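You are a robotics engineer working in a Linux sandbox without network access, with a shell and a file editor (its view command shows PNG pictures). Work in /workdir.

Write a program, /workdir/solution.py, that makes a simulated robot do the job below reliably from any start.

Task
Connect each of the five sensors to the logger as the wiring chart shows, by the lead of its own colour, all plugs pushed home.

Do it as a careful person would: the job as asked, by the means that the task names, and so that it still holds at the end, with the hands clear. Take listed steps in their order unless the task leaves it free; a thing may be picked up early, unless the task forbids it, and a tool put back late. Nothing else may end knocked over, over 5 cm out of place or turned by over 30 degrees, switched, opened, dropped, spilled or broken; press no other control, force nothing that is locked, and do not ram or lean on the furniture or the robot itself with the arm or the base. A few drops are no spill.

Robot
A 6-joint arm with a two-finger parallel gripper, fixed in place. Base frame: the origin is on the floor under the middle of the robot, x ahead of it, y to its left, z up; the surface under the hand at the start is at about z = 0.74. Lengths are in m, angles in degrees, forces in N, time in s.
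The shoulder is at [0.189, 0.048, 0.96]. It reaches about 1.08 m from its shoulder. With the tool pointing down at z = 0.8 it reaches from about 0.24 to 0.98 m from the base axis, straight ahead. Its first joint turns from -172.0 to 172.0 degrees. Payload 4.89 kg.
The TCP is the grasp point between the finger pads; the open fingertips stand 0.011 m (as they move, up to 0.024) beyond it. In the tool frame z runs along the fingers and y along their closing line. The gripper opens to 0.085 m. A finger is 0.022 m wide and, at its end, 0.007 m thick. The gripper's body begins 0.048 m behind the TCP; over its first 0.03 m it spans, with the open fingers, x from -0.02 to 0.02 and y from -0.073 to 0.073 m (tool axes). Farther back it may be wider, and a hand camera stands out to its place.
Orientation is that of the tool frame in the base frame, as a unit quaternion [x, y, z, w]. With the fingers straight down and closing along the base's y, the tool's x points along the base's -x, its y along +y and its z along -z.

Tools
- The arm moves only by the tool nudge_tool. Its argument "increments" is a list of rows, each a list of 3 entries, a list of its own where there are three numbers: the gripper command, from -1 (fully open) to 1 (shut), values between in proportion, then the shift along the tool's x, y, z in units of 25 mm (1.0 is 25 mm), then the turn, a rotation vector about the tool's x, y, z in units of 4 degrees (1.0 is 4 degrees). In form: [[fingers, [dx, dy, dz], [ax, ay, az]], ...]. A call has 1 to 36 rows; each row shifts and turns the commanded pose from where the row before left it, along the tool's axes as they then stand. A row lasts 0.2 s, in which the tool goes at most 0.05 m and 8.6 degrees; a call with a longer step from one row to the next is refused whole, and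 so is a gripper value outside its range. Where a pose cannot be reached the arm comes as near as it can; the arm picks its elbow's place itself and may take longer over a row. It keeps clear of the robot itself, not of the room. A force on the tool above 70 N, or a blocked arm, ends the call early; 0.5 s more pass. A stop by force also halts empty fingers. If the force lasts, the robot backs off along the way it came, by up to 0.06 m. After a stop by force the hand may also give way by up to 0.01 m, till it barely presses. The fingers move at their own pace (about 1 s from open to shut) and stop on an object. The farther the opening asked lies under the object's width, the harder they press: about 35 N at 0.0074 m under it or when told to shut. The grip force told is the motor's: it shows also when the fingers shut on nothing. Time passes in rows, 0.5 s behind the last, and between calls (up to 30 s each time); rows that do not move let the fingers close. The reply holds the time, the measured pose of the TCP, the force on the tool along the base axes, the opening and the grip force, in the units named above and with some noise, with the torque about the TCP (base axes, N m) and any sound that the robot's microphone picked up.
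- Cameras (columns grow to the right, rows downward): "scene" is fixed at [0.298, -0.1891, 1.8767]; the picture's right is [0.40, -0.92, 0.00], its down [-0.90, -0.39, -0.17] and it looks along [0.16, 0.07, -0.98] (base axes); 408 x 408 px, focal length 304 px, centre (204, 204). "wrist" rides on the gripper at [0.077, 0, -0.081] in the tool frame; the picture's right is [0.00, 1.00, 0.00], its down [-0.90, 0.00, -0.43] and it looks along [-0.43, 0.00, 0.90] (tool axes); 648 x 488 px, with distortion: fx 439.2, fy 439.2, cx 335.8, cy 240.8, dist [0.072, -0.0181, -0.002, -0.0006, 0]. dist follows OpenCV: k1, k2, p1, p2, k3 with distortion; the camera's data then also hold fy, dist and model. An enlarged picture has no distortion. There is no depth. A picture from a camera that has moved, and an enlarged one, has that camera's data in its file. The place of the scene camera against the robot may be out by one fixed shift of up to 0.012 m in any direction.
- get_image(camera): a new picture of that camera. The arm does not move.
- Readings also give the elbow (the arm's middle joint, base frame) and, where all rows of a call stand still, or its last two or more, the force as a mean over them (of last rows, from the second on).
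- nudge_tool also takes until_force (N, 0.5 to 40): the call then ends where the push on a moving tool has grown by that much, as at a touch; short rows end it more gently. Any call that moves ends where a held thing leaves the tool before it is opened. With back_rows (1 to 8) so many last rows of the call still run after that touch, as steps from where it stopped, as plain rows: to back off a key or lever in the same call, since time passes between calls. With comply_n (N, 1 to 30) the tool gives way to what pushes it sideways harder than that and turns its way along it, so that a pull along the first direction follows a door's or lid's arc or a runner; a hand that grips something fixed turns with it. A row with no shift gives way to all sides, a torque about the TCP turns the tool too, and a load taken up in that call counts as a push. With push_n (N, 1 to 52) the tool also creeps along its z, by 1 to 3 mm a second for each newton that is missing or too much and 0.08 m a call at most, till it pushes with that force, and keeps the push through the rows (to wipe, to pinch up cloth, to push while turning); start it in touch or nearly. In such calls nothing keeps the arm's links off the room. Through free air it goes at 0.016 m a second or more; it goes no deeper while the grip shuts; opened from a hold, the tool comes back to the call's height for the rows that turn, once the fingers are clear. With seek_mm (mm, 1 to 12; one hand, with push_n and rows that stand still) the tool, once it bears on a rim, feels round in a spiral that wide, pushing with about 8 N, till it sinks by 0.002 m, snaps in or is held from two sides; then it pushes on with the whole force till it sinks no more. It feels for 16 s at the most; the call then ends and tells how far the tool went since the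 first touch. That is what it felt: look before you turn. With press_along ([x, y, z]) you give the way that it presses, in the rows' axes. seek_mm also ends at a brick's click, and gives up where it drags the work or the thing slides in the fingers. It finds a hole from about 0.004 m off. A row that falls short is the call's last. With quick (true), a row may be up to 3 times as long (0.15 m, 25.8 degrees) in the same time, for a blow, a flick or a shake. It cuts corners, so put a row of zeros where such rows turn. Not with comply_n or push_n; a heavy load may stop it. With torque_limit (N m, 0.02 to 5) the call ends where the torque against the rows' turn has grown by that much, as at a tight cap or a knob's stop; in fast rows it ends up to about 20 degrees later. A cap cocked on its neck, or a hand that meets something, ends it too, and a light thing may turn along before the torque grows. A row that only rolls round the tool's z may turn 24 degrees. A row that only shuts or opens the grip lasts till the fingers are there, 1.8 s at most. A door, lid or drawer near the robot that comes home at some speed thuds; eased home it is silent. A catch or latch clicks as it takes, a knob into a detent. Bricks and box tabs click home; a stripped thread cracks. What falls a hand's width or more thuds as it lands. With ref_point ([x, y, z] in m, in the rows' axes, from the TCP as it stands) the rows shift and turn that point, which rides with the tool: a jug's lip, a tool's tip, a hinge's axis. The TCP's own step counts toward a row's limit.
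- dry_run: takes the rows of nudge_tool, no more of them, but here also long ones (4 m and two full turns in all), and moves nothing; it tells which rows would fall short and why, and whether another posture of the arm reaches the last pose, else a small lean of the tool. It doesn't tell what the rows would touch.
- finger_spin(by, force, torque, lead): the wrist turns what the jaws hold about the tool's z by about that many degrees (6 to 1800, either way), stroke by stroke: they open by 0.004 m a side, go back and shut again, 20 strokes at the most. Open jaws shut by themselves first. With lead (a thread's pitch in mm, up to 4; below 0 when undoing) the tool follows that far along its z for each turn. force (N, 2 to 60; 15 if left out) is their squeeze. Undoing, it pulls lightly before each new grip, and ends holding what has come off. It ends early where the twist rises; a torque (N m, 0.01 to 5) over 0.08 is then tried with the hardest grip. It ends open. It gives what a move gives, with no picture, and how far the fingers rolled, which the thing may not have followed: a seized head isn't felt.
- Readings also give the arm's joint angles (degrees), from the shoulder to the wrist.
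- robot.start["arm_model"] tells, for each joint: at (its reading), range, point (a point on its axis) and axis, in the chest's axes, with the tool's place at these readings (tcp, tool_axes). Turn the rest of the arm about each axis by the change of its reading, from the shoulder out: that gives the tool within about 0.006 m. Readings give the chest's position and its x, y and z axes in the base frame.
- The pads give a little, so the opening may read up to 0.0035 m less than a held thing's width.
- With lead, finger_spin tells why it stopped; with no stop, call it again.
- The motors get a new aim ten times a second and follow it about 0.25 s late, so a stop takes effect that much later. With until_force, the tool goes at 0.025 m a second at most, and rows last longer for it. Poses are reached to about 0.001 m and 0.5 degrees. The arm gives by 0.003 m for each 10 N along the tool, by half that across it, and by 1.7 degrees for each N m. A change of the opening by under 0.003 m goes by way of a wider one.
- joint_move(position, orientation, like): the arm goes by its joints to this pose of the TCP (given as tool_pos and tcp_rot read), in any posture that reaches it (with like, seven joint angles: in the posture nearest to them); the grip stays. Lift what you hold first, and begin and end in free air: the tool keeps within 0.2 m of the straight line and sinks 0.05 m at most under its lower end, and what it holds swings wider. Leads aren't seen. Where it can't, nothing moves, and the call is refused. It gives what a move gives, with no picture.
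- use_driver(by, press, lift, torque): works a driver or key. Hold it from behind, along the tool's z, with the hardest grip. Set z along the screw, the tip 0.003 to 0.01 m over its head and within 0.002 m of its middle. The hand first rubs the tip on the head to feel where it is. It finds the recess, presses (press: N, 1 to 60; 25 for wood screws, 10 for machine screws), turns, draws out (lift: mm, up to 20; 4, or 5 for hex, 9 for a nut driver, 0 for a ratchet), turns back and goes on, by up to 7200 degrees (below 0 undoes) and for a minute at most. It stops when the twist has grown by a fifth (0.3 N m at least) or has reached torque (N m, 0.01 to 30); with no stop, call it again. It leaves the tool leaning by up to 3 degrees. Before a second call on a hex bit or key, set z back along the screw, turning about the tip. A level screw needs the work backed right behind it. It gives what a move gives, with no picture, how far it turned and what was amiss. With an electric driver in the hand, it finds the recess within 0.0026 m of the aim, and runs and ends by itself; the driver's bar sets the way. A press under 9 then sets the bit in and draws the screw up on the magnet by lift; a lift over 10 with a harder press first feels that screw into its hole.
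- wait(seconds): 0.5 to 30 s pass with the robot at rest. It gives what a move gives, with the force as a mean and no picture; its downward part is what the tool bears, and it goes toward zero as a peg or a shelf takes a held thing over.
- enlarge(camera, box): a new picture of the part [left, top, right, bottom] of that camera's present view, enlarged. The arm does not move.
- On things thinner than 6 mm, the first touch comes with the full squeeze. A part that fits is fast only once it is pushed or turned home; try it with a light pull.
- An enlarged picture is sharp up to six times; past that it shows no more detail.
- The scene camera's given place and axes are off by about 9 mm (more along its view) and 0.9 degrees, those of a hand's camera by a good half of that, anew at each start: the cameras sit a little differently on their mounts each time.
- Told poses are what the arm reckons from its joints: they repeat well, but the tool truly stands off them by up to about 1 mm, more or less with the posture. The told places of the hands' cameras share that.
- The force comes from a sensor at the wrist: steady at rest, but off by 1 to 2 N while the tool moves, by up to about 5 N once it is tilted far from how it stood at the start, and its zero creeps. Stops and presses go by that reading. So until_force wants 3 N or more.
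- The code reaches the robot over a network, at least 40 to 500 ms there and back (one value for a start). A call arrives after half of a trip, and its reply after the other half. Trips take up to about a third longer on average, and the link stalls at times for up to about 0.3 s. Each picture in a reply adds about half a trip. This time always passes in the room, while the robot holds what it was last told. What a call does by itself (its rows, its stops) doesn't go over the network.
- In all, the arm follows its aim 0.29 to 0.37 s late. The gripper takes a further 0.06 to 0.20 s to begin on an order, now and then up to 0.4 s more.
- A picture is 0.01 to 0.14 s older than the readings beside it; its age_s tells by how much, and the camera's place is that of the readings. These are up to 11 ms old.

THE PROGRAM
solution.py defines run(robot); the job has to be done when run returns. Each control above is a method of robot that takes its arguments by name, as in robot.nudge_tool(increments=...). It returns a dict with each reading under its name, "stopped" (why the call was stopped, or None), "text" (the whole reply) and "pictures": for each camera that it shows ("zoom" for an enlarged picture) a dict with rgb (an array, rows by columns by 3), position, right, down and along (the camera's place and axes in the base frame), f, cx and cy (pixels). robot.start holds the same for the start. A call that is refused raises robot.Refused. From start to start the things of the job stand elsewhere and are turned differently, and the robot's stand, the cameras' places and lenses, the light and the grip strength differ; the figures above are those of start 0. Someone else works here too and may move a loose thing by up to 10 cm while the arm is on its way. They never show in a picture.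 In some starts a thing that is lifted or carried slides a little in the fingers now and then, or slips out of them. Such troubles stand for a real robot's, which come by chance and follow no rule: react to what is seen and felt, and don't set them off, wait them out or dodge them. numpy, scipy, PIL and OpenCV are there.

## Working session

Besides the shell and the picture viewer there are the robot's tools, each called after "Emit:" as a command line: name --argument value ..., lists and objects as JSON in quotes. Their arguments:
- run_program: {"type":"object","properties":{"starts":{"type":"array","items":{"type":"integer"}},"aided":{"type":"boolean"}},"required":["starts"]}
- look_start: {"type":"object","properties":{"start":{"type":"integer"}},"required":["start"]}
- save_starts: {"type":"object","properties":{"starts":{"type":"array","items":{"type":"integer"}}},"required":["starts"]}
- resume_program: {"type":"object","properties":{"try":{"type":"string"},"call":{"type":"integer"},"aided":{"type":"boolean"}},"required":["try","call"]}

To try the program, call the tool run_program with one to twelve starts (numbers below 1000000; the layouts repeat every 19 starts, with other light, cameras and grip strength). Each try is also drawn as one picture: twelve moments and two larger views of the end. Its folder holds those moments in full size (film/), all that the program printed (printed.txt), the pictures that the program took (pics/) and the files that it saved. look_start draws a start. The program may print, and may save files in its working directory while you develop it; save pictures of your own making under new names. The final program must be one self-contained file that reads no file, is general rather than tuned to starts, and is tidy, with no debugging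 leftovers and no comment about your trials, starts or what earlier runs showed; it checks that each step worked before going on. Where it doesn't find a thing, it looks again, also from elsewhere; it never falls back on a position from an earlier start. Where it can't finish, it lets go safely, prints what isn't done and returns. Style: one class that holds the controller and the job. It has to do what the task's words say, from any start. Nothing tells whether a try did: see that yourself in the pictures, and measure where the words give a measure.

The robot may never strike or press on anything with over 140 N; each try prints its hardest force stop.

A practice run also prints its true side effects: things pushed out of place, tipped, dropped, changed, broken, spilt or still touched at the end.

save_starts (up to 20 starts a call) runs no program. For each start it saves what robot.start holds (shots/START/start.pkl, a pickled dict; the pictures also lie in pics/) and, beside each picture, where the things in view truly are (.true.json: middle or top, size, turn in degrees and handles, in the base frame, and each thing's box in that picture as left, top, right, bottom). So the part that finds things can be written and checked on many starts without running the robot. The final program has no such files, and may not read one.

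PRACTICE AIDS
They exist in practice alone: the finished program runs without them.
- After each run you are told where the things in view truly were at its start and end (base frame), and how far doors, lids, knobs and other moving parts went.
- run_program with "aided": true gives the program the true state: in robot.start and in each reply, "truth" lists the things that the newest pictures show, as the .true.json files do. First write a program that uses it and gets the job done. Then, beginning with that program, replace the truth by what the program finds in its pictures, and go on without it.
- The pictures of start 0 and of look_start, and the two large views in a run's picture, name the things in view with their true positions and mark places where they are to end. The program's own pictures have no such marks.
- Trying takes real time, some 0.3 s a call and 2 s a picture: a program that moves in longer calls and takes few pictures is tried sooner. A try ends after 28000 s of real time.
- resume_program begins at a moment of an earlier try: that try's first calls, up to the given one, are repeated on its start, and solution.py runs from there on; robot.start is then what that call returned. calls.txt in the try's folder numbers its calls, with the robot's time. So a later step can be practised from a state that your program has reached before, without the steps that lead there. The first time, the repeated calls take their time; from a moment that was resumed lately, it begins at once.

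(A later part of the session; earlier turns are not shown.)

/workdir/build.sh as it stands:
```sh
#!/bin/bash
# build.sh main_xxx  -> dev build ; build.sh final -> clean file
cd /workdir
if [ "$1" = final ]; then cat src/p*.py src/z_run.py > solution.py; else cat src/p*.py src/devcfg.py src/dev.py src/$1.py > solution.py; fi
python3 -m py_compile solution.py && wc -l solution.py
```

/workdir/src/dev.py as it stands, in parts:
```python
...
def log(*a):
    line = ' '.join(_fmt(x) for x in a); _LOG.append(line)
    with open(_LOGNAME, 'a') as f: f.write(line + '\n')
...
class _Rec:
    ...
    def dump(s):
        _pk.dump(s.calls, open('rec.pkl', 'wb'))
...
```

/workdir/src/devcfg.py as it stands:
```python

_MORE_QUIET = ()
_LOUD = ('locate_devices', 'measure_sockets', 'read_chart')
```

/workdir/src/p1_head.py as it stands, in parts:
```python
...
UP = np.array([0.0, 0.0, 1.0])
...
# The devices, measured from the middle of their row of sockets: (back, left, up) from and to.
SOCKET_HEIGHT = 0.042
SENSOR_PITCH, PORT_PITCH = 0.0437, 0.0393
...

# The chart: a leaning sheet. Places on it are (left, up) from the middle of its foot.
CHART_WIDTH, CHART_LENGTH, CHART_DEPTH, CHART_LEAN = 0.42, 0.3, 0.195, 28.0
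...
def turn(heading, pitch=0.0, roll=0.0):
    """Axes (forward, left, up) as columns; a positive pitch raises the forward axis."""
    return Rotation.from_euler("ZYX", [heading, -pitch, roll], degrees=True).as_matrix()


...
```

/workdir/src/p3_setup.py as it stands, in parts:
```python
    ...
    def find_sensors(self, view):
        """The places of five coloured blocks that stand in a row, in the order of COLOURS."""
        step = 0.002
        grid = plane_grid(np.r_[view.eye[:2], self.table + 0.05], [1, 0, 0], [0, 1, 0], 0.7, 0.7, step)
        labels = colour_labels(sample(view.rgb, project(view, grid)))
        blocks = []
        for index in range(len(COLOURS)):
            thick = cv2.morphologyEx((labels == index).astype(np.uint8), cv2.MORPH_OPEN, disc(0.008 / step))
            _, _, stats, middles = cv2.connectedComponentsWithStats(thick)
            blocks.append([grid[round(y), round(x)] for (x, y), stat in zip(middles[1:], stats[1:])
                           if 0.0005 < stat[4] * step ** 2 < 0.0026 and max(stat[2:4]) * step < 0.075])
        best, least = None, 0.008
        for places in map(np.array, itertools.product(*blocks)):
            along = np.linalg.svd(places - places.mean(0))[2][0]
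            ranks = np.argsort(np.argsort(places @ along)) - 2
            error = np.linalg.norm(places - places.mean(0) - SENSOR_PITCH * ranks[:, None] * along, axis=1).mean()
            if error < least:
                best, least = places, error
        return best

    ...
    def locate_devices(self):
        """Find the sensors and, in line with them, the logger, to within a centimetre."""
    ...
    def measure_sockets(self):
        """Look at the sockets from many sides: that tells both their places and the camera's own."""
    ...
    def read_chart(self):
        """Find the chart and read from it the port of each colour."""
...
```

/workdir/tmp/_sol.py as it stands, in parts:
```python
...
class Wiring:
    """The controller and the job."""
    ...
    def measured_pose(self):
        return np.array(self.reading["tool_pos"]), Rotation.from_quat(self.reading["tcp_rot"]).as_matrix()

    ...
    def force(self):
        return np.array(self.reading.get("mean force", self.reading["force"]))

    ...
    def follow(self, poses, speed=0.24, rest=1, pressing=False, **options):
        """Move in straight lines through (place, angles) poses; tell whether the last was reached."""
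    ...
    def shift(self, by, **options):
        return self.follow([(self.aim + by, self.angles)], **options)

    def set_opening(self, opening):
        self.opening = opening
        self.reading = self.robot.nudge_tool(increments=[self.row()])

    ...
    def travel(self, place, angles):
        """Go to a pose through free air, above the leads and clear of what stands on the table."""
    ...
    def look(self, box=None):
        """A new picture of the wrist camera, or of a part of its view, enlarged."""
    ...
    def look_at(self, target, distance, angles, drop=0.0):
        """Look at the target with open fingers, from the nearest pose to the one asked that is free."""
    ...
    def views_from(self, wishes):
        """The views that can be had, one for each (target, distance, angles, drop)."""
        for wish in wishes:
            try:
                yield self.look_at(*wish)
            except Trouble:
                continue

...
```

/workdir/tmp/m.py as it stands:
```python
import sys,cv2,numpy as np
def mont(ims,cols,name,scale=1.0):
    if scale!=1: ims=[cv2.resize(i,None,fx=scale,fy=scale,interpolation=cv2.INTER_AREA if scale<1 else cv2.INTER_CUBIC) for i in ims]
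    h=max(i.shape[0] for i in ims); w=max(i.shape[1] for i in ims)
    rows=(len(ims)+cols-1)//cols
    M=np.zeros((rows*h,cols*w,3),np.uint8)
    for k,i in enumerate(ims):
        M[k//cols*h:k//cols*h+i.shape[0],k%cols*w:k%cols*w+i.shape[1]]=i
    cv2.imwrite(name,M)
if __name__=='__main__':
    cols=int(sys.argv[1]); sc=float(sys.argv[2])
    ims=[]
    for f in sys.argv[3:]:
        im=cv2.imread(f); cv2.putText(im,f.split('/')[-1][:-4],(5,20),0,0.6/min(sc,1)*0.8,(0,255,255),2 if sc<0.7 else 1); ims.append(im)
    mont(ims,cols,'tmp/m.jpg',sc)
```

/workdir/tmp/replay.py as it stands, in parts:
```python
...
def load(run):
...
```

View /workdir/tmp/m.jpg

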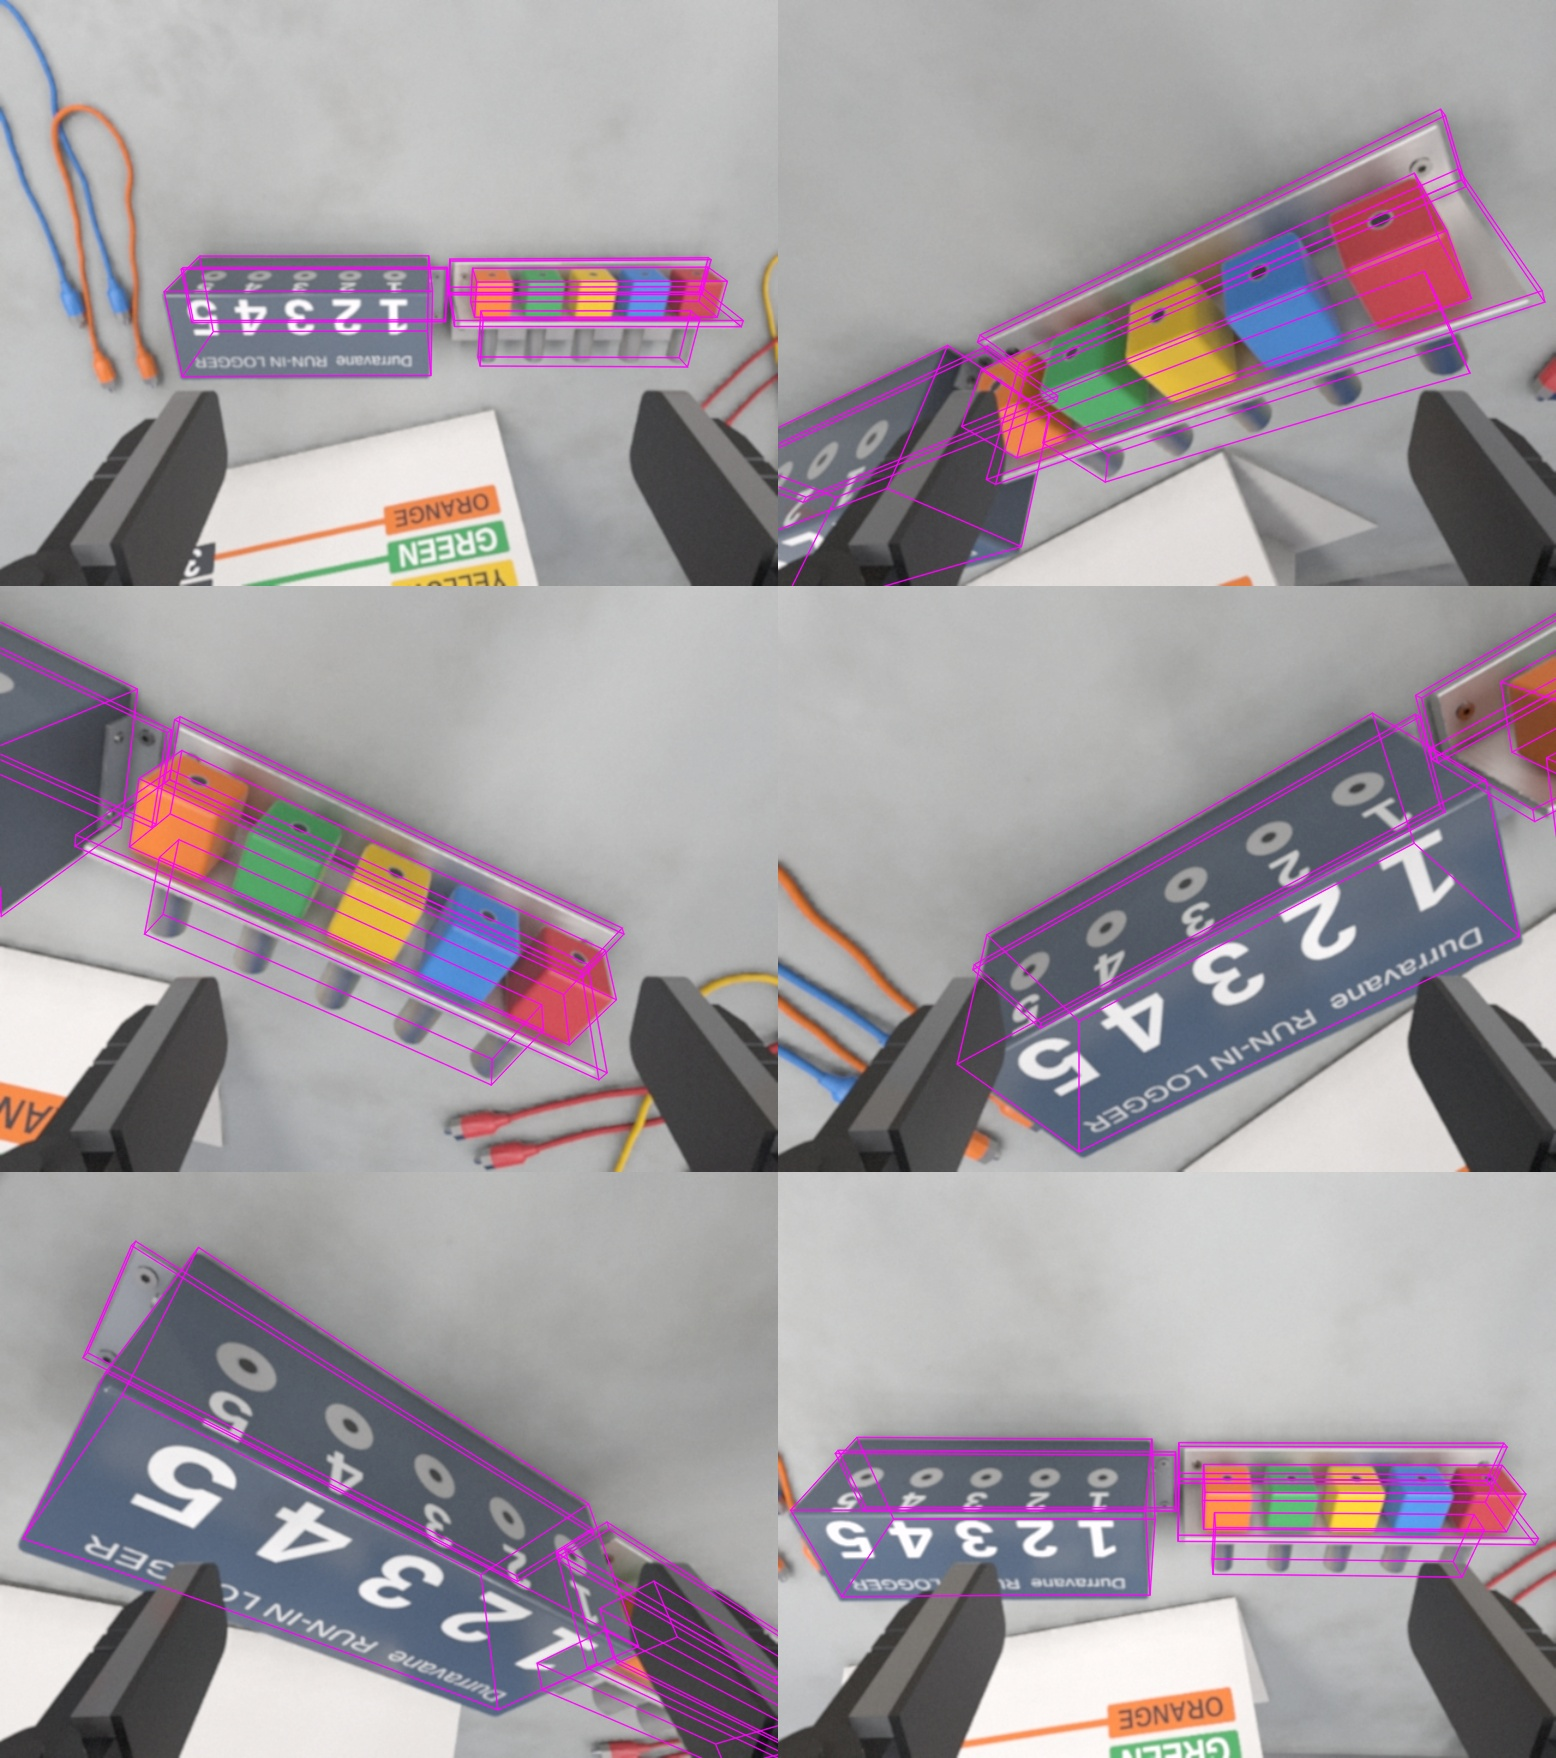

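```bash
cd /workdir && python3 - <<'E'
p='src/p1_head.py'; s=open(p).read()
a=s.index('SOCKET_HEIGHT = 0.042'); b=s.index('# The chart: a leaning')
s=s[:a]+'''SOCKET_HEIGHT = 0.048
SENSOR_PITCH, PORT_PITCH = 0.044, 0.0396
SENSOR_SOLIDS = (((0.0, -0.104, -0.048), (0.034, 0.104, 0.016)),
                 ((0.034, -0.122, -0.048), (0.04, 0.122, 0.022)),
                 ((0.04, -0.096, -0.048), (0.09, 0.096, 0.008)),
                 ((0.004, -0.122, -0.048), (0.04, 0.122, -0.043)))
LOGGER_SOLIDS = (((0.0, -0.11, -0.048), (0.083, 0.11, 0.035)),
                 ((0.012, -0.128, -0.048), (0.07, 0.128, -0.044)))

'''+s[b:]
open(p,'w').write(s)
p='src/p3_setup.py'; s=open(p).read()
s=s.replace("self.table + 0.05], [1, 0, 0]","self.table + 0.06], [1, 0, 0]")
open(p,'w').write(s)
E
cat > src/main_ins.py <<'E'


def dev_main(robot):
    job = Wiring(robot)
    job.locate_devices(); job.measure_sockets()
    log('mount', job.mount * 1000, 'table', job.table, [d.middle for d in job.devices], [d.heading for d in job.devices])
    job.read_chart()
    job.look_at(job.sockets['red'].place + [0.1, 0.1, -0.04], 0.4, (0, 0, 0))
    truth = robot.calls[-1][2]['truth']
    truth = truth['things'] if isinstance(truth, dict) else truth
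    plugs = [t for t in truth if t['name'] == 'red plug']
    log(plugs)
    p = max(plugs, key=lambda t: t['centre'][1])
    h = p['yaw'] + 90
    c = np.array(p['centre']) - 0.004 * turn(h)[:, 0]
    job.travel(np.r_[c[:2], 0.85], (h, 0, 0))
    job.set_opening(0.03)
    job.follow([(np.r_[c[:2], 0.772], job.angles)], speed=0.12)
    job.shift(-0.02 * UP, speed=0.01, until_force=4)
    job.shift(0.002 * UP)
    job.set_opening(0.0)
    job.shift(0.1 * UP)
    job.look([200, 235, 460, 430])
    s = job.sockets['red']
    f = s.axes[:, 0]
    tip = np.array([0.030, 0, -0.018])
    job.follow([(s.place - tip - 0.1 * f + [0, 0.1, 0.06], job.angles), (s.place - tip - 0.05 * f, np.array([s.heading, 0, 0]))])
    for gap in (0.03, 0.015, 0.005):
        job.follow([(s.place - tip - gap * f, job.angles)], rest=3)
        job.look([180, 250, 480, 476])
    def push(n, step):
        for i in range(n):
            job.shift(step * f, rest=3, pressing=True)
            log('   depth', (job.measured_pose()[0] + tip - s.place) * 1000, 'aim', (job.aim + tip - s.place) @ f * 1000, 'F', job.force(), 'T', np.array(job.reading['wrist_torque']))
            if abs(job.force() @ f) > 40: break
    push(16, 0.002)
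    job.look([180, 250, 480, 476])
    push(16, -0.002)
    job.look([180, 250, 480, 476])
    job.look()
E
./build.sh main_ins
```

```text
752 solution.py
```

Emit:
run_program --starts '[0]' --aided true

```text
start 0: the program ran to its end; ended at 101 s after 71 calls; force stops 0; side effects: wr red lead a is still touched; picture: runs/009_start0/film.png
truly, at the start (base frame, m): red lead middle [0.649, 0.148, 0.743]; red plug middle [0.772, 0.134, 0.747], turned -72.0 degrees; red plug middle [0.786, 0.092, 0.747], turned -72.0 degrees; blue lead middle [0.521, -0.459, 0.744]; blue plug middle [0.666, -0.487, 0.748], turned -117.0 degrees; blue plug middle [0.655, -0.522, 0.747], turned -111.0 degrees; yellow lead middle [0.587, 0.328, 0.743]; yellow plug middle [0.735, 0.344, 0.747], turned -93.0 degrees; yellow plug middle [0.733, 0.3, 0.747], turned -93.0 degrees; green lead middle [0.63, -0.486, 0.743]; green plug middle [0.778, -0.482, 0.747], turned -100.0 degrees; green plug middle [0.773, -0.526, 0.747], turned -97.0 degrees; orange lead middle [0.411, -0.36, 0.743]; orange plug middle [0.556, -0.384, 0.747], turned -107.0 degrees; orange plug middle [0.549, -0.404, 0.747], turned -99.0 degrees
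truly, at the end (base frame, m): red lead middle [0.412, 0.182, 0.751]; red plug middle [0.506, 0.117, 0.788], turned -90.0 degrees; red plug middle [0.561, 0.191, 0.747], turned -46.0 degrees; blue lead middle [0.521, -0.459, 0.744]; blue plug middle [0.666, -0.487, 0.748], turned -117.0 degrees; blue plug middle [0.655, -0.522, 0.747], turned -111.0 degrees; yellow lead middle [0.587, 0.329, 0.743]; yellow plug middle [0.735, 0.344, 0.747], turned -93.0 degrees; yellow plug middle [0.733, 0.3, 0.747], turned -93.0 degrees; green lead middle [0.63, -0.486, 0.743]; green plug middle [0.778, -0.482, 0.747], turned -100.0 degrees; green plug middle [0.773, -0.526, 0.747], turned -97.0 degrees; orange lead middle [0.411, -0.36, 0.743]; orange plug middle [0.556, -0.384, 0.747], turned -107.0 degrees; orange plug middle [0.549, -0.404, 0.747], turned -99.0 degrees
```

```bash
cd /workdir && grep -v "get_image" runs/009_start0/log.txt | sed -n '/^mount/,$p' | cut -c1-250 | grep -v "#.*nudge_tool 4  t.*[0-9] $" ; python3 tmp/m.py 3 0.8 $(ls runs/009_start0/pics/*_zoom.png)
```

```text
mount [ 1.4255  4.6032 -3.5055 -1.7862  4.6827 -3.8392] table 0.7402 [[0.5397 0.0297 0.7883], [ 0.5396 -0.2235  0.7882]] [0.3466, 0.1626]
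> read_chart [] 
    #18 nudge_tool 10  t 25.3 [ 0.5702 -0.0956  1.2159] F [-0.49  0.73  0.1 ] op 0.0851 0 
< find_chart [<view 9>] = [  0.7685  -0.2024 -11.7734] (0.4s)
< stand_chart [[  0.7685  -0.2024 -11.7734]] = None (0.0s)
< read_rows [<view 9>, [  0.7685  -0.2024 -11.7734]] = {red:2, blue:1, yellow:4, green:5, orange:3} (0.0s)
< read_chart  = {red:2, blue:1, yellow:4, green:5, orange:3} (0.5s)
    #20 nudge_tool 10  t 28.7 [0.5436 0.2178 1.0276] F [-0.03 -0.1  -0.23] op 0.0851 0 
[{name:red plug, centre:[0.772, 0.134, 0.747], size:[0.014, 0.014, 0.052], yaw:-72, tilt:90, foot_top_z:[0.74, 0.754]}, {name:red plug, centre:[0.786, 0.092, 0.747], size:[0.014, 0.014, 0.052], yaw:-72, tilt:90, foot_top_z:[0.74, 0.754]}]
    #22 nudge_tool 9  t 31.4 [0.7684 0.1333 0.8498] F [ 0.14 -0.44  0.25] op 0.0851 0 
    #23 nudge_tool 1  t 33.4 [0.7683 0.1334 0.8499] F [-0.46 -0.23  0.06] op 0.03 0.1 
    #24 nudge_tool 5  t 35.2 [0.7685 0.1334 0.7724] F [-0.4 -0.5  1. ] op 0.03 0 
    #25 nudge_tool 12 {until_force:4} t 37.2 [0.7685 0.1333 0.7634] F [0.2 0.  1.2] op 0.03 0.1 stopped in row 7: the force on the tool changed by as much as was asked; the commanded pose now lies on the row's line, as far along as the tool got
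    #26 nudge_tool 2  t 38.4 [0.7686 0.1336 0.7655] F [-0.5 -0.3  0.7] op 0.03 0.1 
    #27 nudge_tool 1  t 39.8 [0.7686 0.1336 0.7655] F [-0.64 -0.5   0.51] op 0.0141 34.9 
    #29 enlarge pic11
    #30 nudge_tool 12  t 44.7 [0.4586 0.1161 0.8061] F [-0.8 -0.5  0. ] op 0.0141 34.8 
    #32 enlarge pic12
    #34 enlarge pic13
    #36 enlarge pic14
   depth [-3.195  -0.2298 -0.8407] aim -2.999 F [-0.54 -0.3   0.11] T [ 0.02 -0.03 -0.02]
   depth [-0.895  -0.4298 -0.5407] aim -0.9988 F [-0.56 -0.3  -0.06] T [ 0.04 -0.07  0.  ]
   depth [ 0.905   0.5702 -0.7407] aim 1.001 F [-0.92 -0.08 -0.45] T [ 0.04 -0.15 -0.01]
   depth [2.705  0.8702 0.0593] aim 3.001 F [-2.25  1.95  0.91] T [ 0.12 -0.12  0.08]
   depth [ 3.905   0.6702 -0.1407] aim 5.001 F [-5.    2.94  0.71] T [ 0.07 -0.08  0.09]
   depth [ 5.005   0.6702 -0.0407] aim 7.001 F [-6.93  3.06  1.31] T [ 0.01 -0.11  0.08]
   depth [5.805  0.6702 0.0593] aim 9.001 F [-9.49  1.57  1.51] T [ 0.05 -0.02  0.05]
   depth [6.705  0.6702 0.1593] aim 11 F [-11.97   2.5    2.06] T [0.05 0.02 0.08]
    #45 nudge_tool 4  t 64.1 [0.5193 0.1179 0.8067] F [-10.01   1.71   1.31] op 0.0137 34.2 heard: snap
   depth [10.105   0.8702  0.0593] aim 13 F [-10.01   1.71   1.31] T [0.13 0.05 0.02]
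   depth [10.805   0.7702  0.1593] aim 15 F [-12.74   2.3    2.21] T [0.12 0.03 0.04]
   depth [10.905   0.8702  0.1593] aim 17 F [-18.19   0.96   3.55] T [0.11 0.09 0.01]
   depth [11.105   0.8702  0.0593] aim 19 F [-23.62   1.35   4.91] T [0.07 0.16 0.  ]
   depth [11.505   0.9702 -0.3407] aim 21 F [-28.83   1.42   6.75] T [ 0.06  0.31 -0.01]
   depth [11.705   1.0702 -0.5407] aim 23 F [-31.95   0.16   7.83] T [ 0.07  0.43 -0.04]
   depth [12.405   0.9702 -0.8407] aim 12.41 F [-36.32   0.2    7.8 ] T [ 0.06  0.54 -0.06]
   depth [13.505   1.0702 -1.2407] aim 14.41 F [-39.11   0.99   6.53] T [ 0.1   0.59 -0.03]
    #53 enlarge pic15
   depth [13.505   1.0702 -1.3407] aim 12.41 F [-35.72   1.03   6.66] T [ 0.14  0.51 -0.02]
   depth [13.305   1.0702 -1.4407] aim 10.41 F [-29.36   0.74   5.08] T [0.15 0.51 0.  ]
   depth [13.205   1.0702 -1.5407] aim 8.411 F [-22.78   1.01   3.26] T [0.08 0.33 0.01]
   depth [13.105   1.0702 -1.6407] aim 6.411 F [-17.01   0.99   1.66] T [0.08 0.19 0.02]
   depth [13.005   1.0702 -1.7407] aim 4.411 F [-14.47   2.28   0.87] T [0.09 0.16 0.03]
   depth [13.205   0.7702 -1.8407] aim 2.411 F [-8.43  2.41 -0.82] T [0.13 0.08 0.04]
   depth [13.005   0.7702 -1.9407] aim 13.01 F [-1.    2.72 -2.47] T [0.04 0.04 0.07]
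   depth [12.805   0.7702 -2.0407] aim 11.01 F [ 5.91  2.52 -4.19] T [0.08 0.01 0.07]
   depth [12.205   0.6702 -2.2407] aim 9.009 F [ 9.03  3.66 -5.04] T [0.1  0.   0.08]
   depth [ 9.905   0.7702 -2.1407] aim 7.009 F [ 9.    3.28 -5.07] T [0.13 0.01 0.09]
    #64 nudge_tool 4  t 92.6 [0.514  0.1176 0.8045] F [ 1.85  2.71 -3.2 ] op 0.0137 34.8 heard: pop
   depth [ 4.805   0.5702 -2.1407] aim 5.009 F [ 1.85  2.71 -3.2 ] T [0.13 0.04 0.07]
   depth [ 3.305   0.5702 -2.1407] aim 3.009 F [ 0.32  2.04 -2.84] T [0.15 0.03 0.07]
   depth [ 1.405  -0.1298 -1.2407] aim 1.009 F [-0.3  -0.78 -0.69] T [ 0.09 -0.05 -0.02]
   depth [-0.695   0.1702 -1.2407] aim -0.9906 F [-0.34 -0.41 -0.58] T [ 0.07 -0.04 -0.01]
   depth [-3.095   0.0702 -1.2407] aim -2.991 F [-0.45 -0.5  -0.51] T [ 0.04 -0.09 -0.01]
   depth [-5.395   0.3702 -1.1407] aim -4.991 F [-0.02 -0.06 -0.53] T [ 0.02 -0.08  0.  ]
    #70 enlarge pic16
```

View /workdir/tmp/m.jpg

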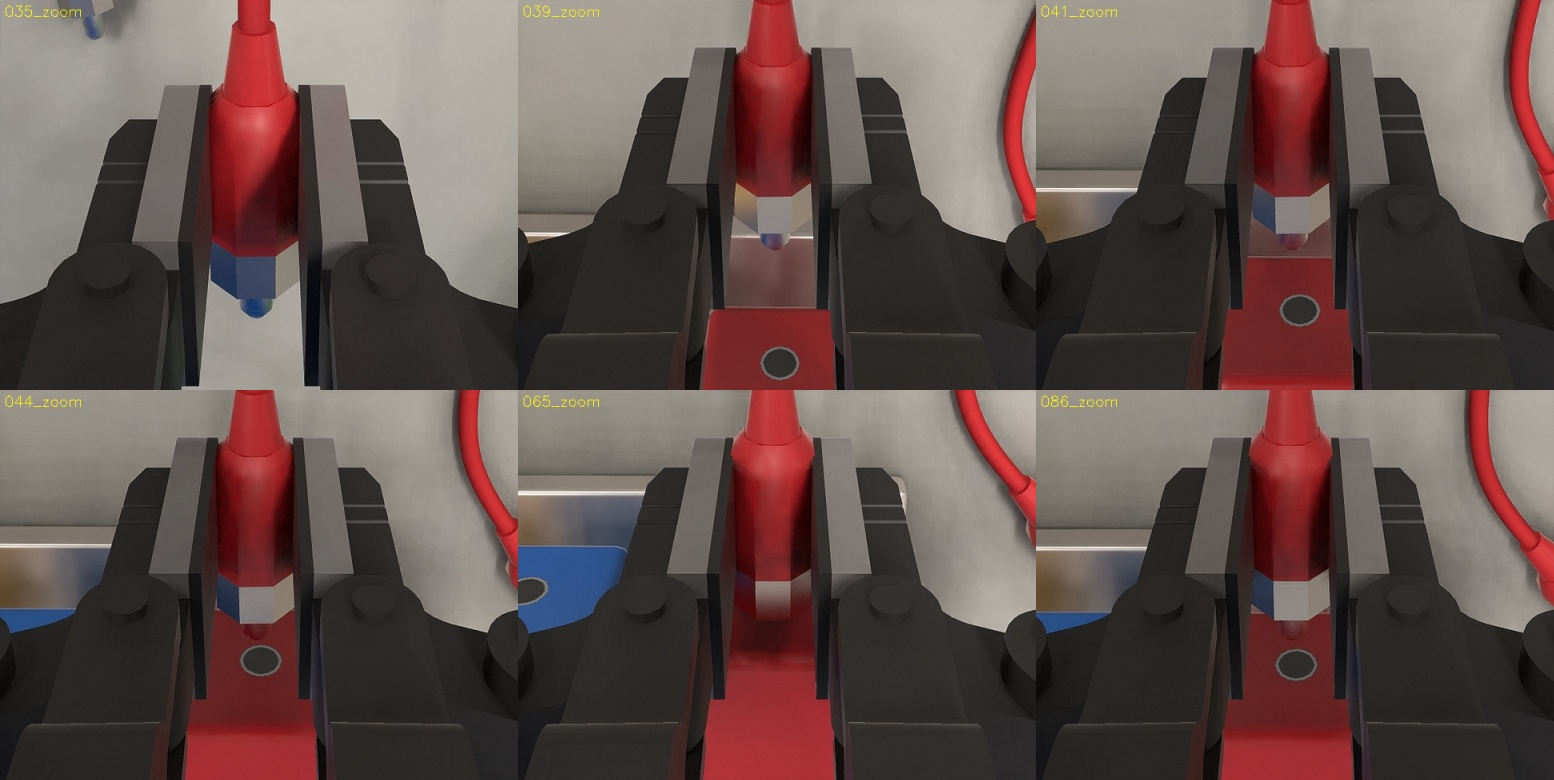

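```bash
cd /workdir
python3 - <<'E'
import pickle
c=pickle.load(open('/workdir/runs/009_start0/rec.pkl','rb'))
print({k:v for k,v in c[45][2].items() if k not in('truth',)})
E
cat > src/main_survey.py <<'E'


def dev_main(robot):
    job = Wiring(robot)
    job.locate_devices(); job.measure_sockets()
    log('mount', job.mount * 1000, 'table', job.table, [d.middle for d in job.devices], [d.heading for d in job.devices])
    w = job.read_chart()
    mid = np.mean([d.middle for d in job.devices], 0); ax = job.devices[0].axes
    views = []
    for back, left in ((0.12, 0.38), (0.0, 0.3), (0.0, -0.3), (0.12, -0.38), (0.28, -0.36)):
        for v in job.views_from([(mid + ax @ [back, left, -0.048], 0.46, (0, 0, 0), -8)]):
            v.truth = robot.calls[-1][2].get('truth'); v.rgb = v.rgb.astype(np.float16); views.append(v)
    state = {k: v for k, v in vars(job).items() if k not in ('robot', 'reading', 'wide')}
    _pk.dump((state, views), open('state.pkl', 'wb'))
    print(w == dict(red=2, blue=1, yellow=4, green=5, orange=3), round(job.table, 4), len(views))
E
./build.sh main_survey
```

```text
{'stopped': None, 'text': "time_s: 64.1\ntool_pos: [0.5193, 0.1179, 0.8067]\ntcp_rot: [-0.003, 1.0, 0.001, -0.004]\nforce: [-9.5, 1.1, 1.0]\nmean force: [-10.01, 1.71, 1.31]\nwrist_torque: [0.13, 0.05, 0.02]\nopening: 0.0137\ngripper_force: 34.2\njoint angles: [-2.1, 17.2, 0.0, 126.7, 143.5, 90.0, -2.3]\nelbow: [0.1859, 0.0028, 1.3659]\njoints allow a turn about the tool's z of: [170.0, -170.0]\nchest position: [-0.0003, 0.0001, 0.9599]\nchest axes: [[1.0, 0.0, 0.0002], [0.0, 1.0, 0.0], [-0.0002, 0.0, 1.0]]\nheard: snap", 'time_s': 64.1, 'tool_pos': [0.5193, 0.1179, 0.8067], 'tcp_rot': [-0.003, 1.0, 0.001, -0.004], 'force': [-9.5, 1.1, 1.0], 'mean force': [-10.01, 1.71, 1.31], 'wrist_torque':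 [0.13, 0.05, 0.02], 'opening': 0.0137, 'gripper_force': 34.2, 'joint angles': [-2.1, 17.2, 0.0, 126.7, 143.5, 90.0, -2.3], 'elbow': [0.1859, 0.0028, 1.3659], "joints allow a turn about the tool's z of": [170.0, -170.0], 'chest position': [-0.0003, 0.0001, 0.9599], 'chest axes': [[1.0, 0.0, 0.0002], [0.0, 1.0, 0.0], [-0.0002, 0.0, 1.0]], 'heard': 'snap', 'pictures': {}}
727 solution.py
```

Emit:
run_program --starts '[0,1,2,3,4,5,6,7,8,9]' --aided true

```text
start 0: the program ran to its end; ended at 39 s after 29 calls; force stops 0; side effects: none; picture: runs/010_start0/film.png
truly, at the start (base frame, m): red lead middle [0.649, 0.148, 0.743]; red plug middle [0.772, 0.134, 0.747], turned -72.0 degrees; red plug middle [0.786, 0.092, 0.747], turned -72.0 degrees; blue lead middle [0.521, -0.459, 0.744]; blue plug middle [0.666, -0.487, 0.748], turned -117.0 degrees; blue plug middle [0.655, -0.522, 0.747], turned -111.0 degrees; yellow lead middle [0.587, 0.328, 0.743]; yellow plug middle [0.735, 0.344, 0.747], turned -93.0 degrees; yellow plug middle [0.733, 0.3, 0.747], turned -93.0 degrees; green lead middle [0.63, -0.486, 0.743]; green plug middle [0.778, -0.482, 0.747], turned -100.0 degrees; green plug middle [0.773, -0.526, 0.747], turned -97.0 degrees; orange lead middle [0.411, -0.36, 0.743]; orange plug middle [0.556, -0.384, 0.747], turned -107.0 degrees; orange plug middle [0.549, -0.404, 0.747], turned -99.0 degrees
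truly, at the end (base frame, m): red lead middle [0.649, 0.148, 0.743]; red plug middle [0.772, 0.134, 0.747], turned -72.0 degrees; red plug middle [0.786, 0.092, 0.747], turned -72.0 degrees; blue lead middle [0.521, -0.459, 0.744]; blue plug middle [0.666, -0.487, 0.748], turned -117.0 degrees; blue plug middle [0.655, -0.522, 0.747], turned -111.0 degrees; yellow lead middle [0.587, 0.328, 0.743]; yellow plug middle [0.735, 0.344, 0.747], turned -93.0 degrees; yellow plug middle [0.733, 0.3, 0.747], turned -93.0 degrees; green lead middle [0.63, -0.486, 0.743]; green plug middle [0.778, -0.482, 0.747], turned -100.0 degrees; green plug middle [0.773, -0.526, 0.747], turned -97.0 degrees; orange lead middle [0.411, -0.36, 0.743]; orange plug middle [0.556, -0.384, 0.747], turned -107.0 degrees; orange plug middle [0.549, -0.404, 0.747], turned -99.0 degrees; wiring chart middle [0.859, -0.225, 0.873], turned -102.0 degrees
True 0.7401 5

start 1: the program ran to its end; ended at 46 s after 29 calls; force stops 0; side effects: none; picture: runs/010_start1/film.png
truly, at the start (base frame, m): red lead middle [0.506, 0.059, 0.743]; red plug middle [0.658, 0.063, 0.747], turned -97.0 degrees; red plug middle [0.645, 0.021, 0.747], turned -94.0 degrees; blue lead middle [0.496, -0.689, 0.744]; blue plug middle [0.638, -0.634, 0.747], turned -74.0 degrees; blue plug middle [0.639, -0.68, 0.747], turned -72.0 degrees; yellow lead middle [0.387, 0.073, 0.744]; yellow plug middle [0.533, 0.102, 0.747], turned -90.0 degrees; yellow plug middle [0.535, 0.057, 0.747], turned -87.0 degrees; green lead middle [0.596, -0.654, 0.743]; green plug middle [0.735, -0.7, 0.747], turned -113.0 degrees; green plug middle [0.717, -0.74, 0.747], turned -114.0 degrees; orange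 lead middle [0.522, -0.532, 0.743]; orange plug middle [0.669, -0.514, 0.747], turned -92.0 degrees; orange plug middle [0.668, -0.558, 0.747], turned -92.0 degrees; wiring chart middle [0.79, -0.268, 0.873], turned -99.0 degrees
truly, at the end (base frame, m): red lead middle [0.506, 0.059, 0.743]; red plug middle [0.658, 0.063, 0.747], turned -97.0 degrees; red plug middle [0.645, 0.021, 0.747], turned -94.0 degrees; blue lead middle [0.496, -0.689, 0.744]; blue plug middle [0.638, -0.634, 0.747], turned -74.0 degrees; blue plug middle [0.639, -0.68, 0.747], turned -72.0 degrees; yellow lead middle [0.387, 0.073, 0.744]; yellow plug middle [0.533, 0.102, 0.747], turned -90.0 degrees; green lead middle [0.596, -0.654, 0.743]; green plug middle [0.735, -0.7, 0.747], turned -113.0 degrees; green plug middle [0.717, -0.74, 0.747], turned -114.0 degrees; orange lead middle [0.522, -0.532, 0.743]; orange plug middle [0.669, -0.514, 0.747], turned -92.0 degrees; orange plug middle [0.668, -0.558, 0.747], turned -92.0 degrees; wiring chart middle [0.79, -0.268, 0.873], turned -99.0 degrees
True 0.7409 5

start 2: the program ran to its end; ended at 39 s after 29 calls; force stops 0; side effects: none; picture: runs/010_start2/film.png
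truly, at the start (base frame, m): red lead middle [0.665, 0.224, 0.743]; red plug middle [0.815, 0.228, 0.747], turned -101.0 degrees; red plug middle [0.807, 0.185, 0.747], turned -94.0 degrees; blue lead middle [0.816, -0.466, 0.746]; blue plug middle [0.92, -0.365, 0.747], turned -52.0 degrees; blue plug middle [0.947, -0.399, 0.747], turned -52.0 degrees; yellow lead middle [0.582, 0.253, 0.743]; yellow plug middle [0.7, 0.333, 0.747], turned -75.0 degrees; yellow plug middle [0.741, 0.266, 0.748], turned -72.0 degrees; green lead middle [0.714, -0.522, 0.744]; green plug middle [0.856, -0.537, 0.747], turned -105.0 degrees; green plug middle [0.855, -0.582, 0.747], turned -106.0 degrees; orange lead middle [0.691, -0.453, 0.744]; orange plug middle [0.839, -0.43, 0.747], turned -89.0 degrees; orange plug middle [0.834, -0.474, 0.747], turned -94.0 degrees
truly, at the end (base frame, m): red lead middle [0.665, 0.224, 0.743]; red plug middle [0.815, 0.228, 0.747], turned -101.0 degrees; red plug middle [0.807, 0.185, 0.747], turned -94.0 degrees; blue lead middle [0.816, -0.466, 0.746]; blue plug middle [0.92, -0.365, 0.747], turned -52.0 degrees; blue plug middle [0.947, -0.399, 0.747], turned -52.0 degrees; yellow lead middle [0.582, 0.253, 0.743]; yellow plug middle [0.7, 0.333, 0.747], turned -75.0 degrees; yellow plug middle [0.741, 0.266, 0.748], turned -72.0 degrees; green lead middle [0.714, -0.522, 0.744]; green plug middle [0.856, -0.537, 0.747], turned -105.0 degrees; green plug middle [0.855, -0.582, 0.747], turned -106.0 degrees; orange lead middle [0.691, -0.453, 0.744]; orange plug middle [0.839, -0.43, 0.747], turned -89.0 degrees; orange plug middle [0.834, -0.474, 0.747], turned -94.0 degrees
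True 0.7398 5

start 3: the program ran to its end; ended at 41 s after 29 calls; force stops 0; side effects: none; picture: runs/010_start3/film.png
truly, at the start (base frame, m): red lead middle [0.565, 0.147, 0.743]; red plug middle [0.71, 0.178, 0.747], turned -86.0 degrees; red plug middle [0.713, 0.134, 0.747], turned -86.0 degrees; blue lead middle [0.792, -0.394, 0.751]; blue plug middle [0.912, -0.435, 0.747], turned -118.0 degrees; blue plug middle [0.892, -0.473, 0.747], turned -118.0 degrees; yellow lead middle [0.576, 0.285, 0.743]; yellow plug middle [0.724, 0.299, 0.747], turned -93.0 degrees; yellow plug middle [0.721, 0.255, 0.747], turned -93.0 degrees; green lead middle [0.715, -0.701, 0.743]; green plug middle [0.837, -0.618, 0.747], turned -65.0 degrees; green plug middle [0.856, -0.658, 0.747], turned -65.0 degrees; orange lead middle [0.679, -0.496, 0.743]; orange plug middle [0.796, -0.406, 0.747], turned -61.0 degrees; orange plug middle [0.817, -0.444, 0.747], turned -61.0 degrees
truly, at the end (base frame, m): red lead middle [0.565, 0.147, 0.743]; red plug middle [0.71, 0.178, 0.747], turned -86.0 degrees; red plug middle [0.713, 0.134, 0.747], turned -86.0 degrees; blue lead middle [0.792, -0.394, 0.751]; blue plug middle [0.912, -0.435, 0.747], turned -118.0 degrees; blue plug middle [0.892, -0.473, 0.747], turned -118.0 degrees; yellow lead middle [0.576, 0.285, 0.743]; yellow plug middle [0.724, 0.299, 0.747], turned -93.0 degrees; yellow plug middle [0.721, 0.255, 0.747], turned -93.0 degrees; green lead middle [0.715, -0.701, 0.743]; green plug middle [0.837, -0.618, 0.747], turned -65.0 degrees; green plug middle [0.856, -0.658, 0.747], turned -65.0 degrees; orange lead middle [0.679, -0.496, 0.743]; orange plug middle [0.796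, -0.406, 0.747], turned -61.0 degrees; orange plug middle [0.817, -0.444, 0.747], turned -61.0 degrees
True 0.742 5

start 4: the program ran to its end; ended at 44 s after 29 calls; force stops 0; side effects: none; picture: runs/010_start4/film.png
truly, at the start (base frame, m): red lead middle [0.417, 0.088, 0.743]; red plug middle [0.565, 0.081, 0.747], turned -101.0 degrees; red plug middle [0.557, 0.038, 0.747], turned -101.0 degrees; blue lead middle [0.683, -0.633, 0.744]; blue plug middle [0.78, -0.525, 0.747], turned -90.0 degrees; blue plug middle [0.779, -0.569, 0.747], turned -91.0 degrees; yellow lead middle [0.641, 0.062, 0.743]; yellow plug middle [0.756, 0.044, 0.747], turned -70.0 degrees; yellow plug middle [0.772, 0.003, 0.747], turned -70.0 degrees; green lead middle [0.641, -0.736, 0.743]; green plug middle [0.786, -0.722, 0.747], turned -95.0 degrees; green plug middle [0.789, -0.766, 0.747], turned -95.0 degrees; orange lead middle [0.56, -0.649, 0.743]; orange plug middle [0.695, -0.572, 0.747], turned -62.0 degrees; orange plug middle [0.697, -0.621, 0.747], turned -67.0 degrees; wiring chart middle [0.789, -0.253, 0.873], turned -94.0 degrees
truly, at the end (base frame, m): red lead middle [0.417, 0.088, 0.743]; red plug middle [0.565, 0.081, 0.747], turned -101.0 degrees; red plug middle [0.557, 0.038, 0.747], turned -101.0 degrees; blue lead middle [0.683, -0.633, 0.744]; blue plug middle [0.78, -0.525, 0.747], turned -90.0 degrees; blue plug middle [0.779, -0.569, 0.747], turned -91.0 degrees; yellow lead middle [0.641, 0.062, 0.743]; green lead middle [0.641, -0.736, 0.743]; green plug middle [0.786, -0.722, 0.747], turned -95.0 degrees; green plug middle [0.789, -0.766, 0.747], turned -95.0 degrees; orange lead middle [0.56, -0.649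, 0.743]; orange plug middle [0.695, -0.572, 0.747], turned -62.0 degrees; orange plug middle [0.697, -0.621, 0.747], turned -67.0 degrees; wiring chart middle [0.789, -0.253, 0.873], turned -94.0 degrees
True 0.7418 5

start 5: the program ran to its end; ended at 40 s after 29 calls; force stops 0; side effects: none; picture: runs/010_start5/film.png
truly, at the start (base frame, m): red lead middle [0.642, 0.141, 0.743]; red plug middle [0.76, 0.073, 0.747], turned -129.0 degrees; red plug middle [0.733, 0.039, 0.747], turned -129.0 degrees; blue lead middle [0.625, -0.596, 0.743]; blue plug middle [0.757, -0.546, 0.747], turned -71.0 degrees; blue plug middle [0.771, -0.587, 0.747], turned -71.0 degrees; yellow lead middle [0.429, 0.124, 0.743]; yellow plug middle [0.533, 0.23, 0.747], turned -53.0 degrees; yellow plug middle [0.56, 0.194, 0.747], turned -53.0 degrees; green lead middle [0.625, -0.691, 0.743]; green plug middle [0.771, -0.665, 0.747], turned -88.0 degrees; green plug middle [0.772, -0.709, 0.747], turned -88.0 degrees; orange lead middle [0.54, -0.564, 0.743]; orange plug middle [0.681, -0.517, 0.747], turned -80.0 degrees; orange plug middle [0.689, -0.56, 0.747], turned -80.0 degrees; wiring chart middle [0.786, -0.237, 0.873], turned -99.0 degrees
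truly, at the end (base frame, m): red lead middle [0.642, 0.141, 0.743]; red plug middle [0.76, 0.073, 0.747], turned -129.0 degrees; red plug middle [0.733, 0.039, 0.747], turned -129.0 degrees; blue lead middle [0.625, -0.596, 0.743]; blue plug middle [0.757, -0.546, 0.747], turned -71.0 degrees; blue plug middle [0.771, -0.587, 0.747], turned -71.0 degrees; yellow lead middle [0.429, 0.124, 0.743]; yellow plug middle [0.533, 0.23, 0.747], turned -53.0 degrees; yellow plug middle [0.56, 0.194, 0.747], turned -53.0 degrees; green lead middle [0.625, -0.691, 0.743]; green plug middle [0.771, -0.665, 0.747], turned -88.0 degrees; green plug middle [0.772, -0.709, 0.747], turned -88.0 degrees; orange lead middle [0.54, -0.564, 0.743]; orange plug middle [0.681, -0.517, 0.747], turned -80.0 degrees; orange plug middle [0.689, -0.56, 0.747], turned -80.0 degrees; wiring chart middle [0.786, -0.237, 0.873], turned -99.0 degrees
True 0.741 5

start 6: the program ran to its end; ended at 43 s after 29 calls; force stops 0; side effects: none; picture: runs/010_start6/film.png
truly, at the start (base frame, m): red lead middle [0.457, 0.214, 0.743]; red plug middle [0.605, 0.22, 0.747], turned -96.0 degrees; red plug middle [0.601, 0.176, 0.747], turned -96.0 degrees; blue lead middle [0.699, -0.406, 0.743]; blue plug middle [0.853, -0.418, 0.747], turned -104.0 degrees; blue plug middle [0.832, -0.458, 0.747], turned -100.0 degrees; yellow lead middle [0.471, 0.405, 0.743]; yellow plug middle [0.613, 0.361, 0.747], turned -116.0 degrees; yellow plug middle [0.594, 0.322, 0.747], turned -116.0 degrees; green lead middle [0.637, -0.59, 0.743]; green plug middle [0.785, -0.579, 0.747], turned -94.0 degrees; green plug middle [0.781, -0.623, 0.747], turned -94.0 degrees; orange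 lead middle [0.615, -0.379, 0.744]; orange plug middle [0.761, -0.368, 0.747], turned -97.0 degrees; orange plug middle [0.761, -0.407, 0.747], turned -94.0 degrees
truly, at the end (base frame, m): red lead middle [0.457, 0.214, 0.743]; red plug middle [0.605, 0.22, 0.747], turned -96.0 degrees; red plug middle [0.601, 0.176, 0.747], turned -96.0 degrees; blue lead middle [0.699, -0.406, 0.743]; blue plug middle [0.853, -0.418, 0.747], turned -104.0 degrees; blue plug middle [0.832, -0.458, 0.747], turned -100.0 degrees; yellow lead middle [0.471, 0.405, 0.743]; yellow plug middle [0.613, 0.361, 0.747], turned -116.0 degrees; yellow plug middle [0.594, 0.322, 0.747], turned -116.0 degrees; green lead middle [0.637, -0.59, 0.743]; green plug middle [0.785, -0.579, 0.747], turned -94.0 degrees; green plug middle [0.781, -0.623, 0.747], turned -94.0 degrees; orange lead middle [0.615, -0.379, 0.744]; orange plug middle [0.761, -0.368, 0.747], turned -97.0 degrees; orange plug middle [0.761, -0.407, 0.747], turned -94.0 degrees; wiring chart middle [0.852, -0.12, 0.873], turned -94.0 degrees
True 0.7407 5

start 7: the program ran to its end; ended at 47 s after 29 calls; force stops 0; side effects: none; picture: runs/010_start7/film.png
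truly, at the start (base frame, m): red lead middle [0.579, 0.108, 0.767]; red plug middle [0.703, 0.175, 0.747], turned -76.0 degrees; red plug middle [0.713, 0.132, 0.747], turned -76.0 degrees; blue lead middle [0.445, -0.506, 0.743]; blue plug middle [0.591, -0.533, 0.747], turned -109.0 degrees; blue plug middle [0.577, -0.573, 0.747], turned -109.0 degrees; yellow lead middle [0.436, 0.194, 0.743]; yellow plug middle [0.567, 0.265, 0.747], turned -70.0 degrees; yellow plug middle [0.582, 0.223, 0.747], turned -70.0 degrees; green lead middle [0.556, -0.586, 0.743]; green plug middle [0.697, -0.54, 0.747], turned -81.0 degrees; green plug middle [0.704, -0.584, 0.747], turned -81.0 degrees; orange lead middle [0.696, -0.406, 0.77]; orange plug middle [0.673, -0.322, 0.747], turned -85.0 degrees; orange plug middle [0.673, -0.364, 0.747], turned -84.0 degrees
truly, at the end (base frame, m): red lead middle [0.579, 0.108, 0.767]; red plug middle [0.703, 0.175, 0.747], turned -76.0 degrees; red plug middle [0.713, 0.132, 0.747], turned -76.0 degrees; blue lead middle [0.445, -0.506, 0.743]; blue plug middle [0.591, -0.533, 0.747], turned -109.0 degrees; blue plug middle [0.577, -0.573, 0.747], turned -109.0 degrees; yellow lead middle [0.436, 0.194, 0.743]; yellow plug middle [0.567, 0.265, 0.747], turned -70.0 degrees; yellow plug middle [0.582, 0.223, 0.747], turned -70.0 degrees; green lead middle [0.556, -0.586, 0.743]; green plug middle [0.697, -0.54, 0.747], turned -81.0 degrees; green plug middle [0.704, -0.584, 0.747], turned -81.0 degrees; orange lead middle [0.696, -0.406, 0.77]; orange plug middle [0.673, -0.322, 0.747], turned -85.0 degrees; orange plug middle [0.673, -0.364, 0.747], turned -84.0 degrees; wiring chart middle [0.872, -0.245, 0.873], turned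 -92.0 degrees
True 0.7406 5

start 8: the program ran to its end; ended at 42 s after 29 calls; force stops 0; side effects: none; picture: runs/010_start8/film.png
truly, at the start (base frame, m): red lead middle [0.522, 0.153, 0.743]; red plug middle [0.669, 0.172, 0.747], turned -91.0 degrees; red plug middle [0.668, 0.128, 0.747], turned -91.0 degrees; blue lead middle [0.643, -0.612, 0.743]; blue plug middle [0.763, -0.525, 0.747], turned -62.0 degrees; blue plug middle [0.783, -0.563, 0.747], turned -62.0 degrees; yellow lead middle [0.629, 0.207, 0.743]; yellow plug middle [0.772, 0.225, 0.747], turned -82.0 degrees; yellow plug middle [0.778, 0.182, 0.747], turned -82.0 degrees; green lead middle [0.415, -0.627, 0.743]; green plug middle [0.561, -0.655, 0.747], turned -110.0 degrees; green plug middle [0.545, -0.697, 0.747], turned -110.0 degrees; orange lead middle [0.516, -0.528, 0.743]; orange plug middle [0.636, -0.442, 0.747], turned -63.0 degrees; orange plug middle [0.656, -0.481, 0.747], turned -63.0 degrees
truly, at the end (base frame, m): red lead middle [0.522, 0.153, 0.743]; red plug middle [0.669, 0.172, 0.747], turned -91.0 degrees; red plug middle [0.668, 0.128, 0.747], turned -91.0 degrees; blue lead middle [0.643, -0.612, 0.743]; blue plug middle [0.763, -0.525, 0.747], turned -62.0 degrees; blue plug middle [0.783, -0.563, 0.747], turned -62.0 degrees; yellow lead middle [0.629, 0.207, 0.743]; yellow plug middle [0.772, 0.225, 0.747], turned -82.0 degrees; yellow plug middle [0.778, 0.182, 0.747], turned -82.0 degrees; green lead middle [0.415, -0.627, 0.743]; green plug middle [0.545, -0.697, 0.747], turned -110.0 degrees; orange lead middle [0.516, -0.528, 0.743]; orange plug middle [0.636, -0.442, 0.747], turned -63.0 degrees; orange plug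 middle [0.656, -0.481, 0.747], turned -63.0 degrees
True 0.7402 5

start 9: the program ran to its end; ended at 39 s after 29 calls; force stops 0; side effects: none; picture: runs/010_start9/film.png
truly, at the start (base frame, m): red lead middle [0.612, 0.089, 0.743]; red plug middle [0.762, 0.09, 0.747], turned -105.0 degrees; red plug middle [0.751, 0.047, 0.747], turned -105.0 degrees; blue lead middle [0.62, -0.659, 0.743]; blue plug middle [0.747, -0.583, 0.747], turned -68.0 degrees; blue plug middle [0.764, -0.624, 0.747], turned -68.0 degrees; yellow lead middle [0.427, 0.166, 0.743]; yellow plug middle [0.574, 0.182, 0.747], turned -92.0 degrees; yellow plug middle [0.572, 0.138, 0.747], turned -92.0 degrees; green lead middle [0.528, -0.813, 0.743]; green plug middle [0.645, -0.722, 0.747], turned -61.0 degrees; green plug middle [0.667, -0.761, 0.747], turned -61.0 degrees; orange lead middle [0.65, -0.51, 0.743]; orange plug middle [0.791, -0.456, 0.747], turned -87.0 degrees; orange plug middle [0.793, -0.5, 0.747], turned -87.0 degrees
truly, at the end (base frame, m): red lead middle [0.612, 0.089, 0.743]; red plug middle [0.762, 0.09, 0.747], turned -105.0 degrees; red plug middle [0.751, 0.047, 0.747], turned -105.0 degrees; blue lead middle [0.62, -0.659, 0.743]; blue plug middle [0.747, -0.583, 0.747], turned -68.0 degrees; blue plug middle [0.764, -0.624, 0.747], turned -68.0 degrees; yellow lead middle [0.427, 0.166, 0.743]; yellow plug middle [0.574, 0.182, 0.747], turned -92.0 degrees; yellow plug middle [0.572, 0.138, 0.747], turned -92.0 degrees; green lead middle [0.528, -0.813, 0.743]; green plug middle [0.645, -0.722, 0.747], turned -61.0 degrees; green plug middle [0.667, -0.761, 0.747], turned -61.0 degrees; orange lead middle [0.65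, -0.51, 0.743]; orange plug middle [0.791, -0.456, 0.747], turned -87.0 degrees; orange plug middle [0.793, -0.5, 0.747], turned -87.0 degrees
True 0.7406 5
```

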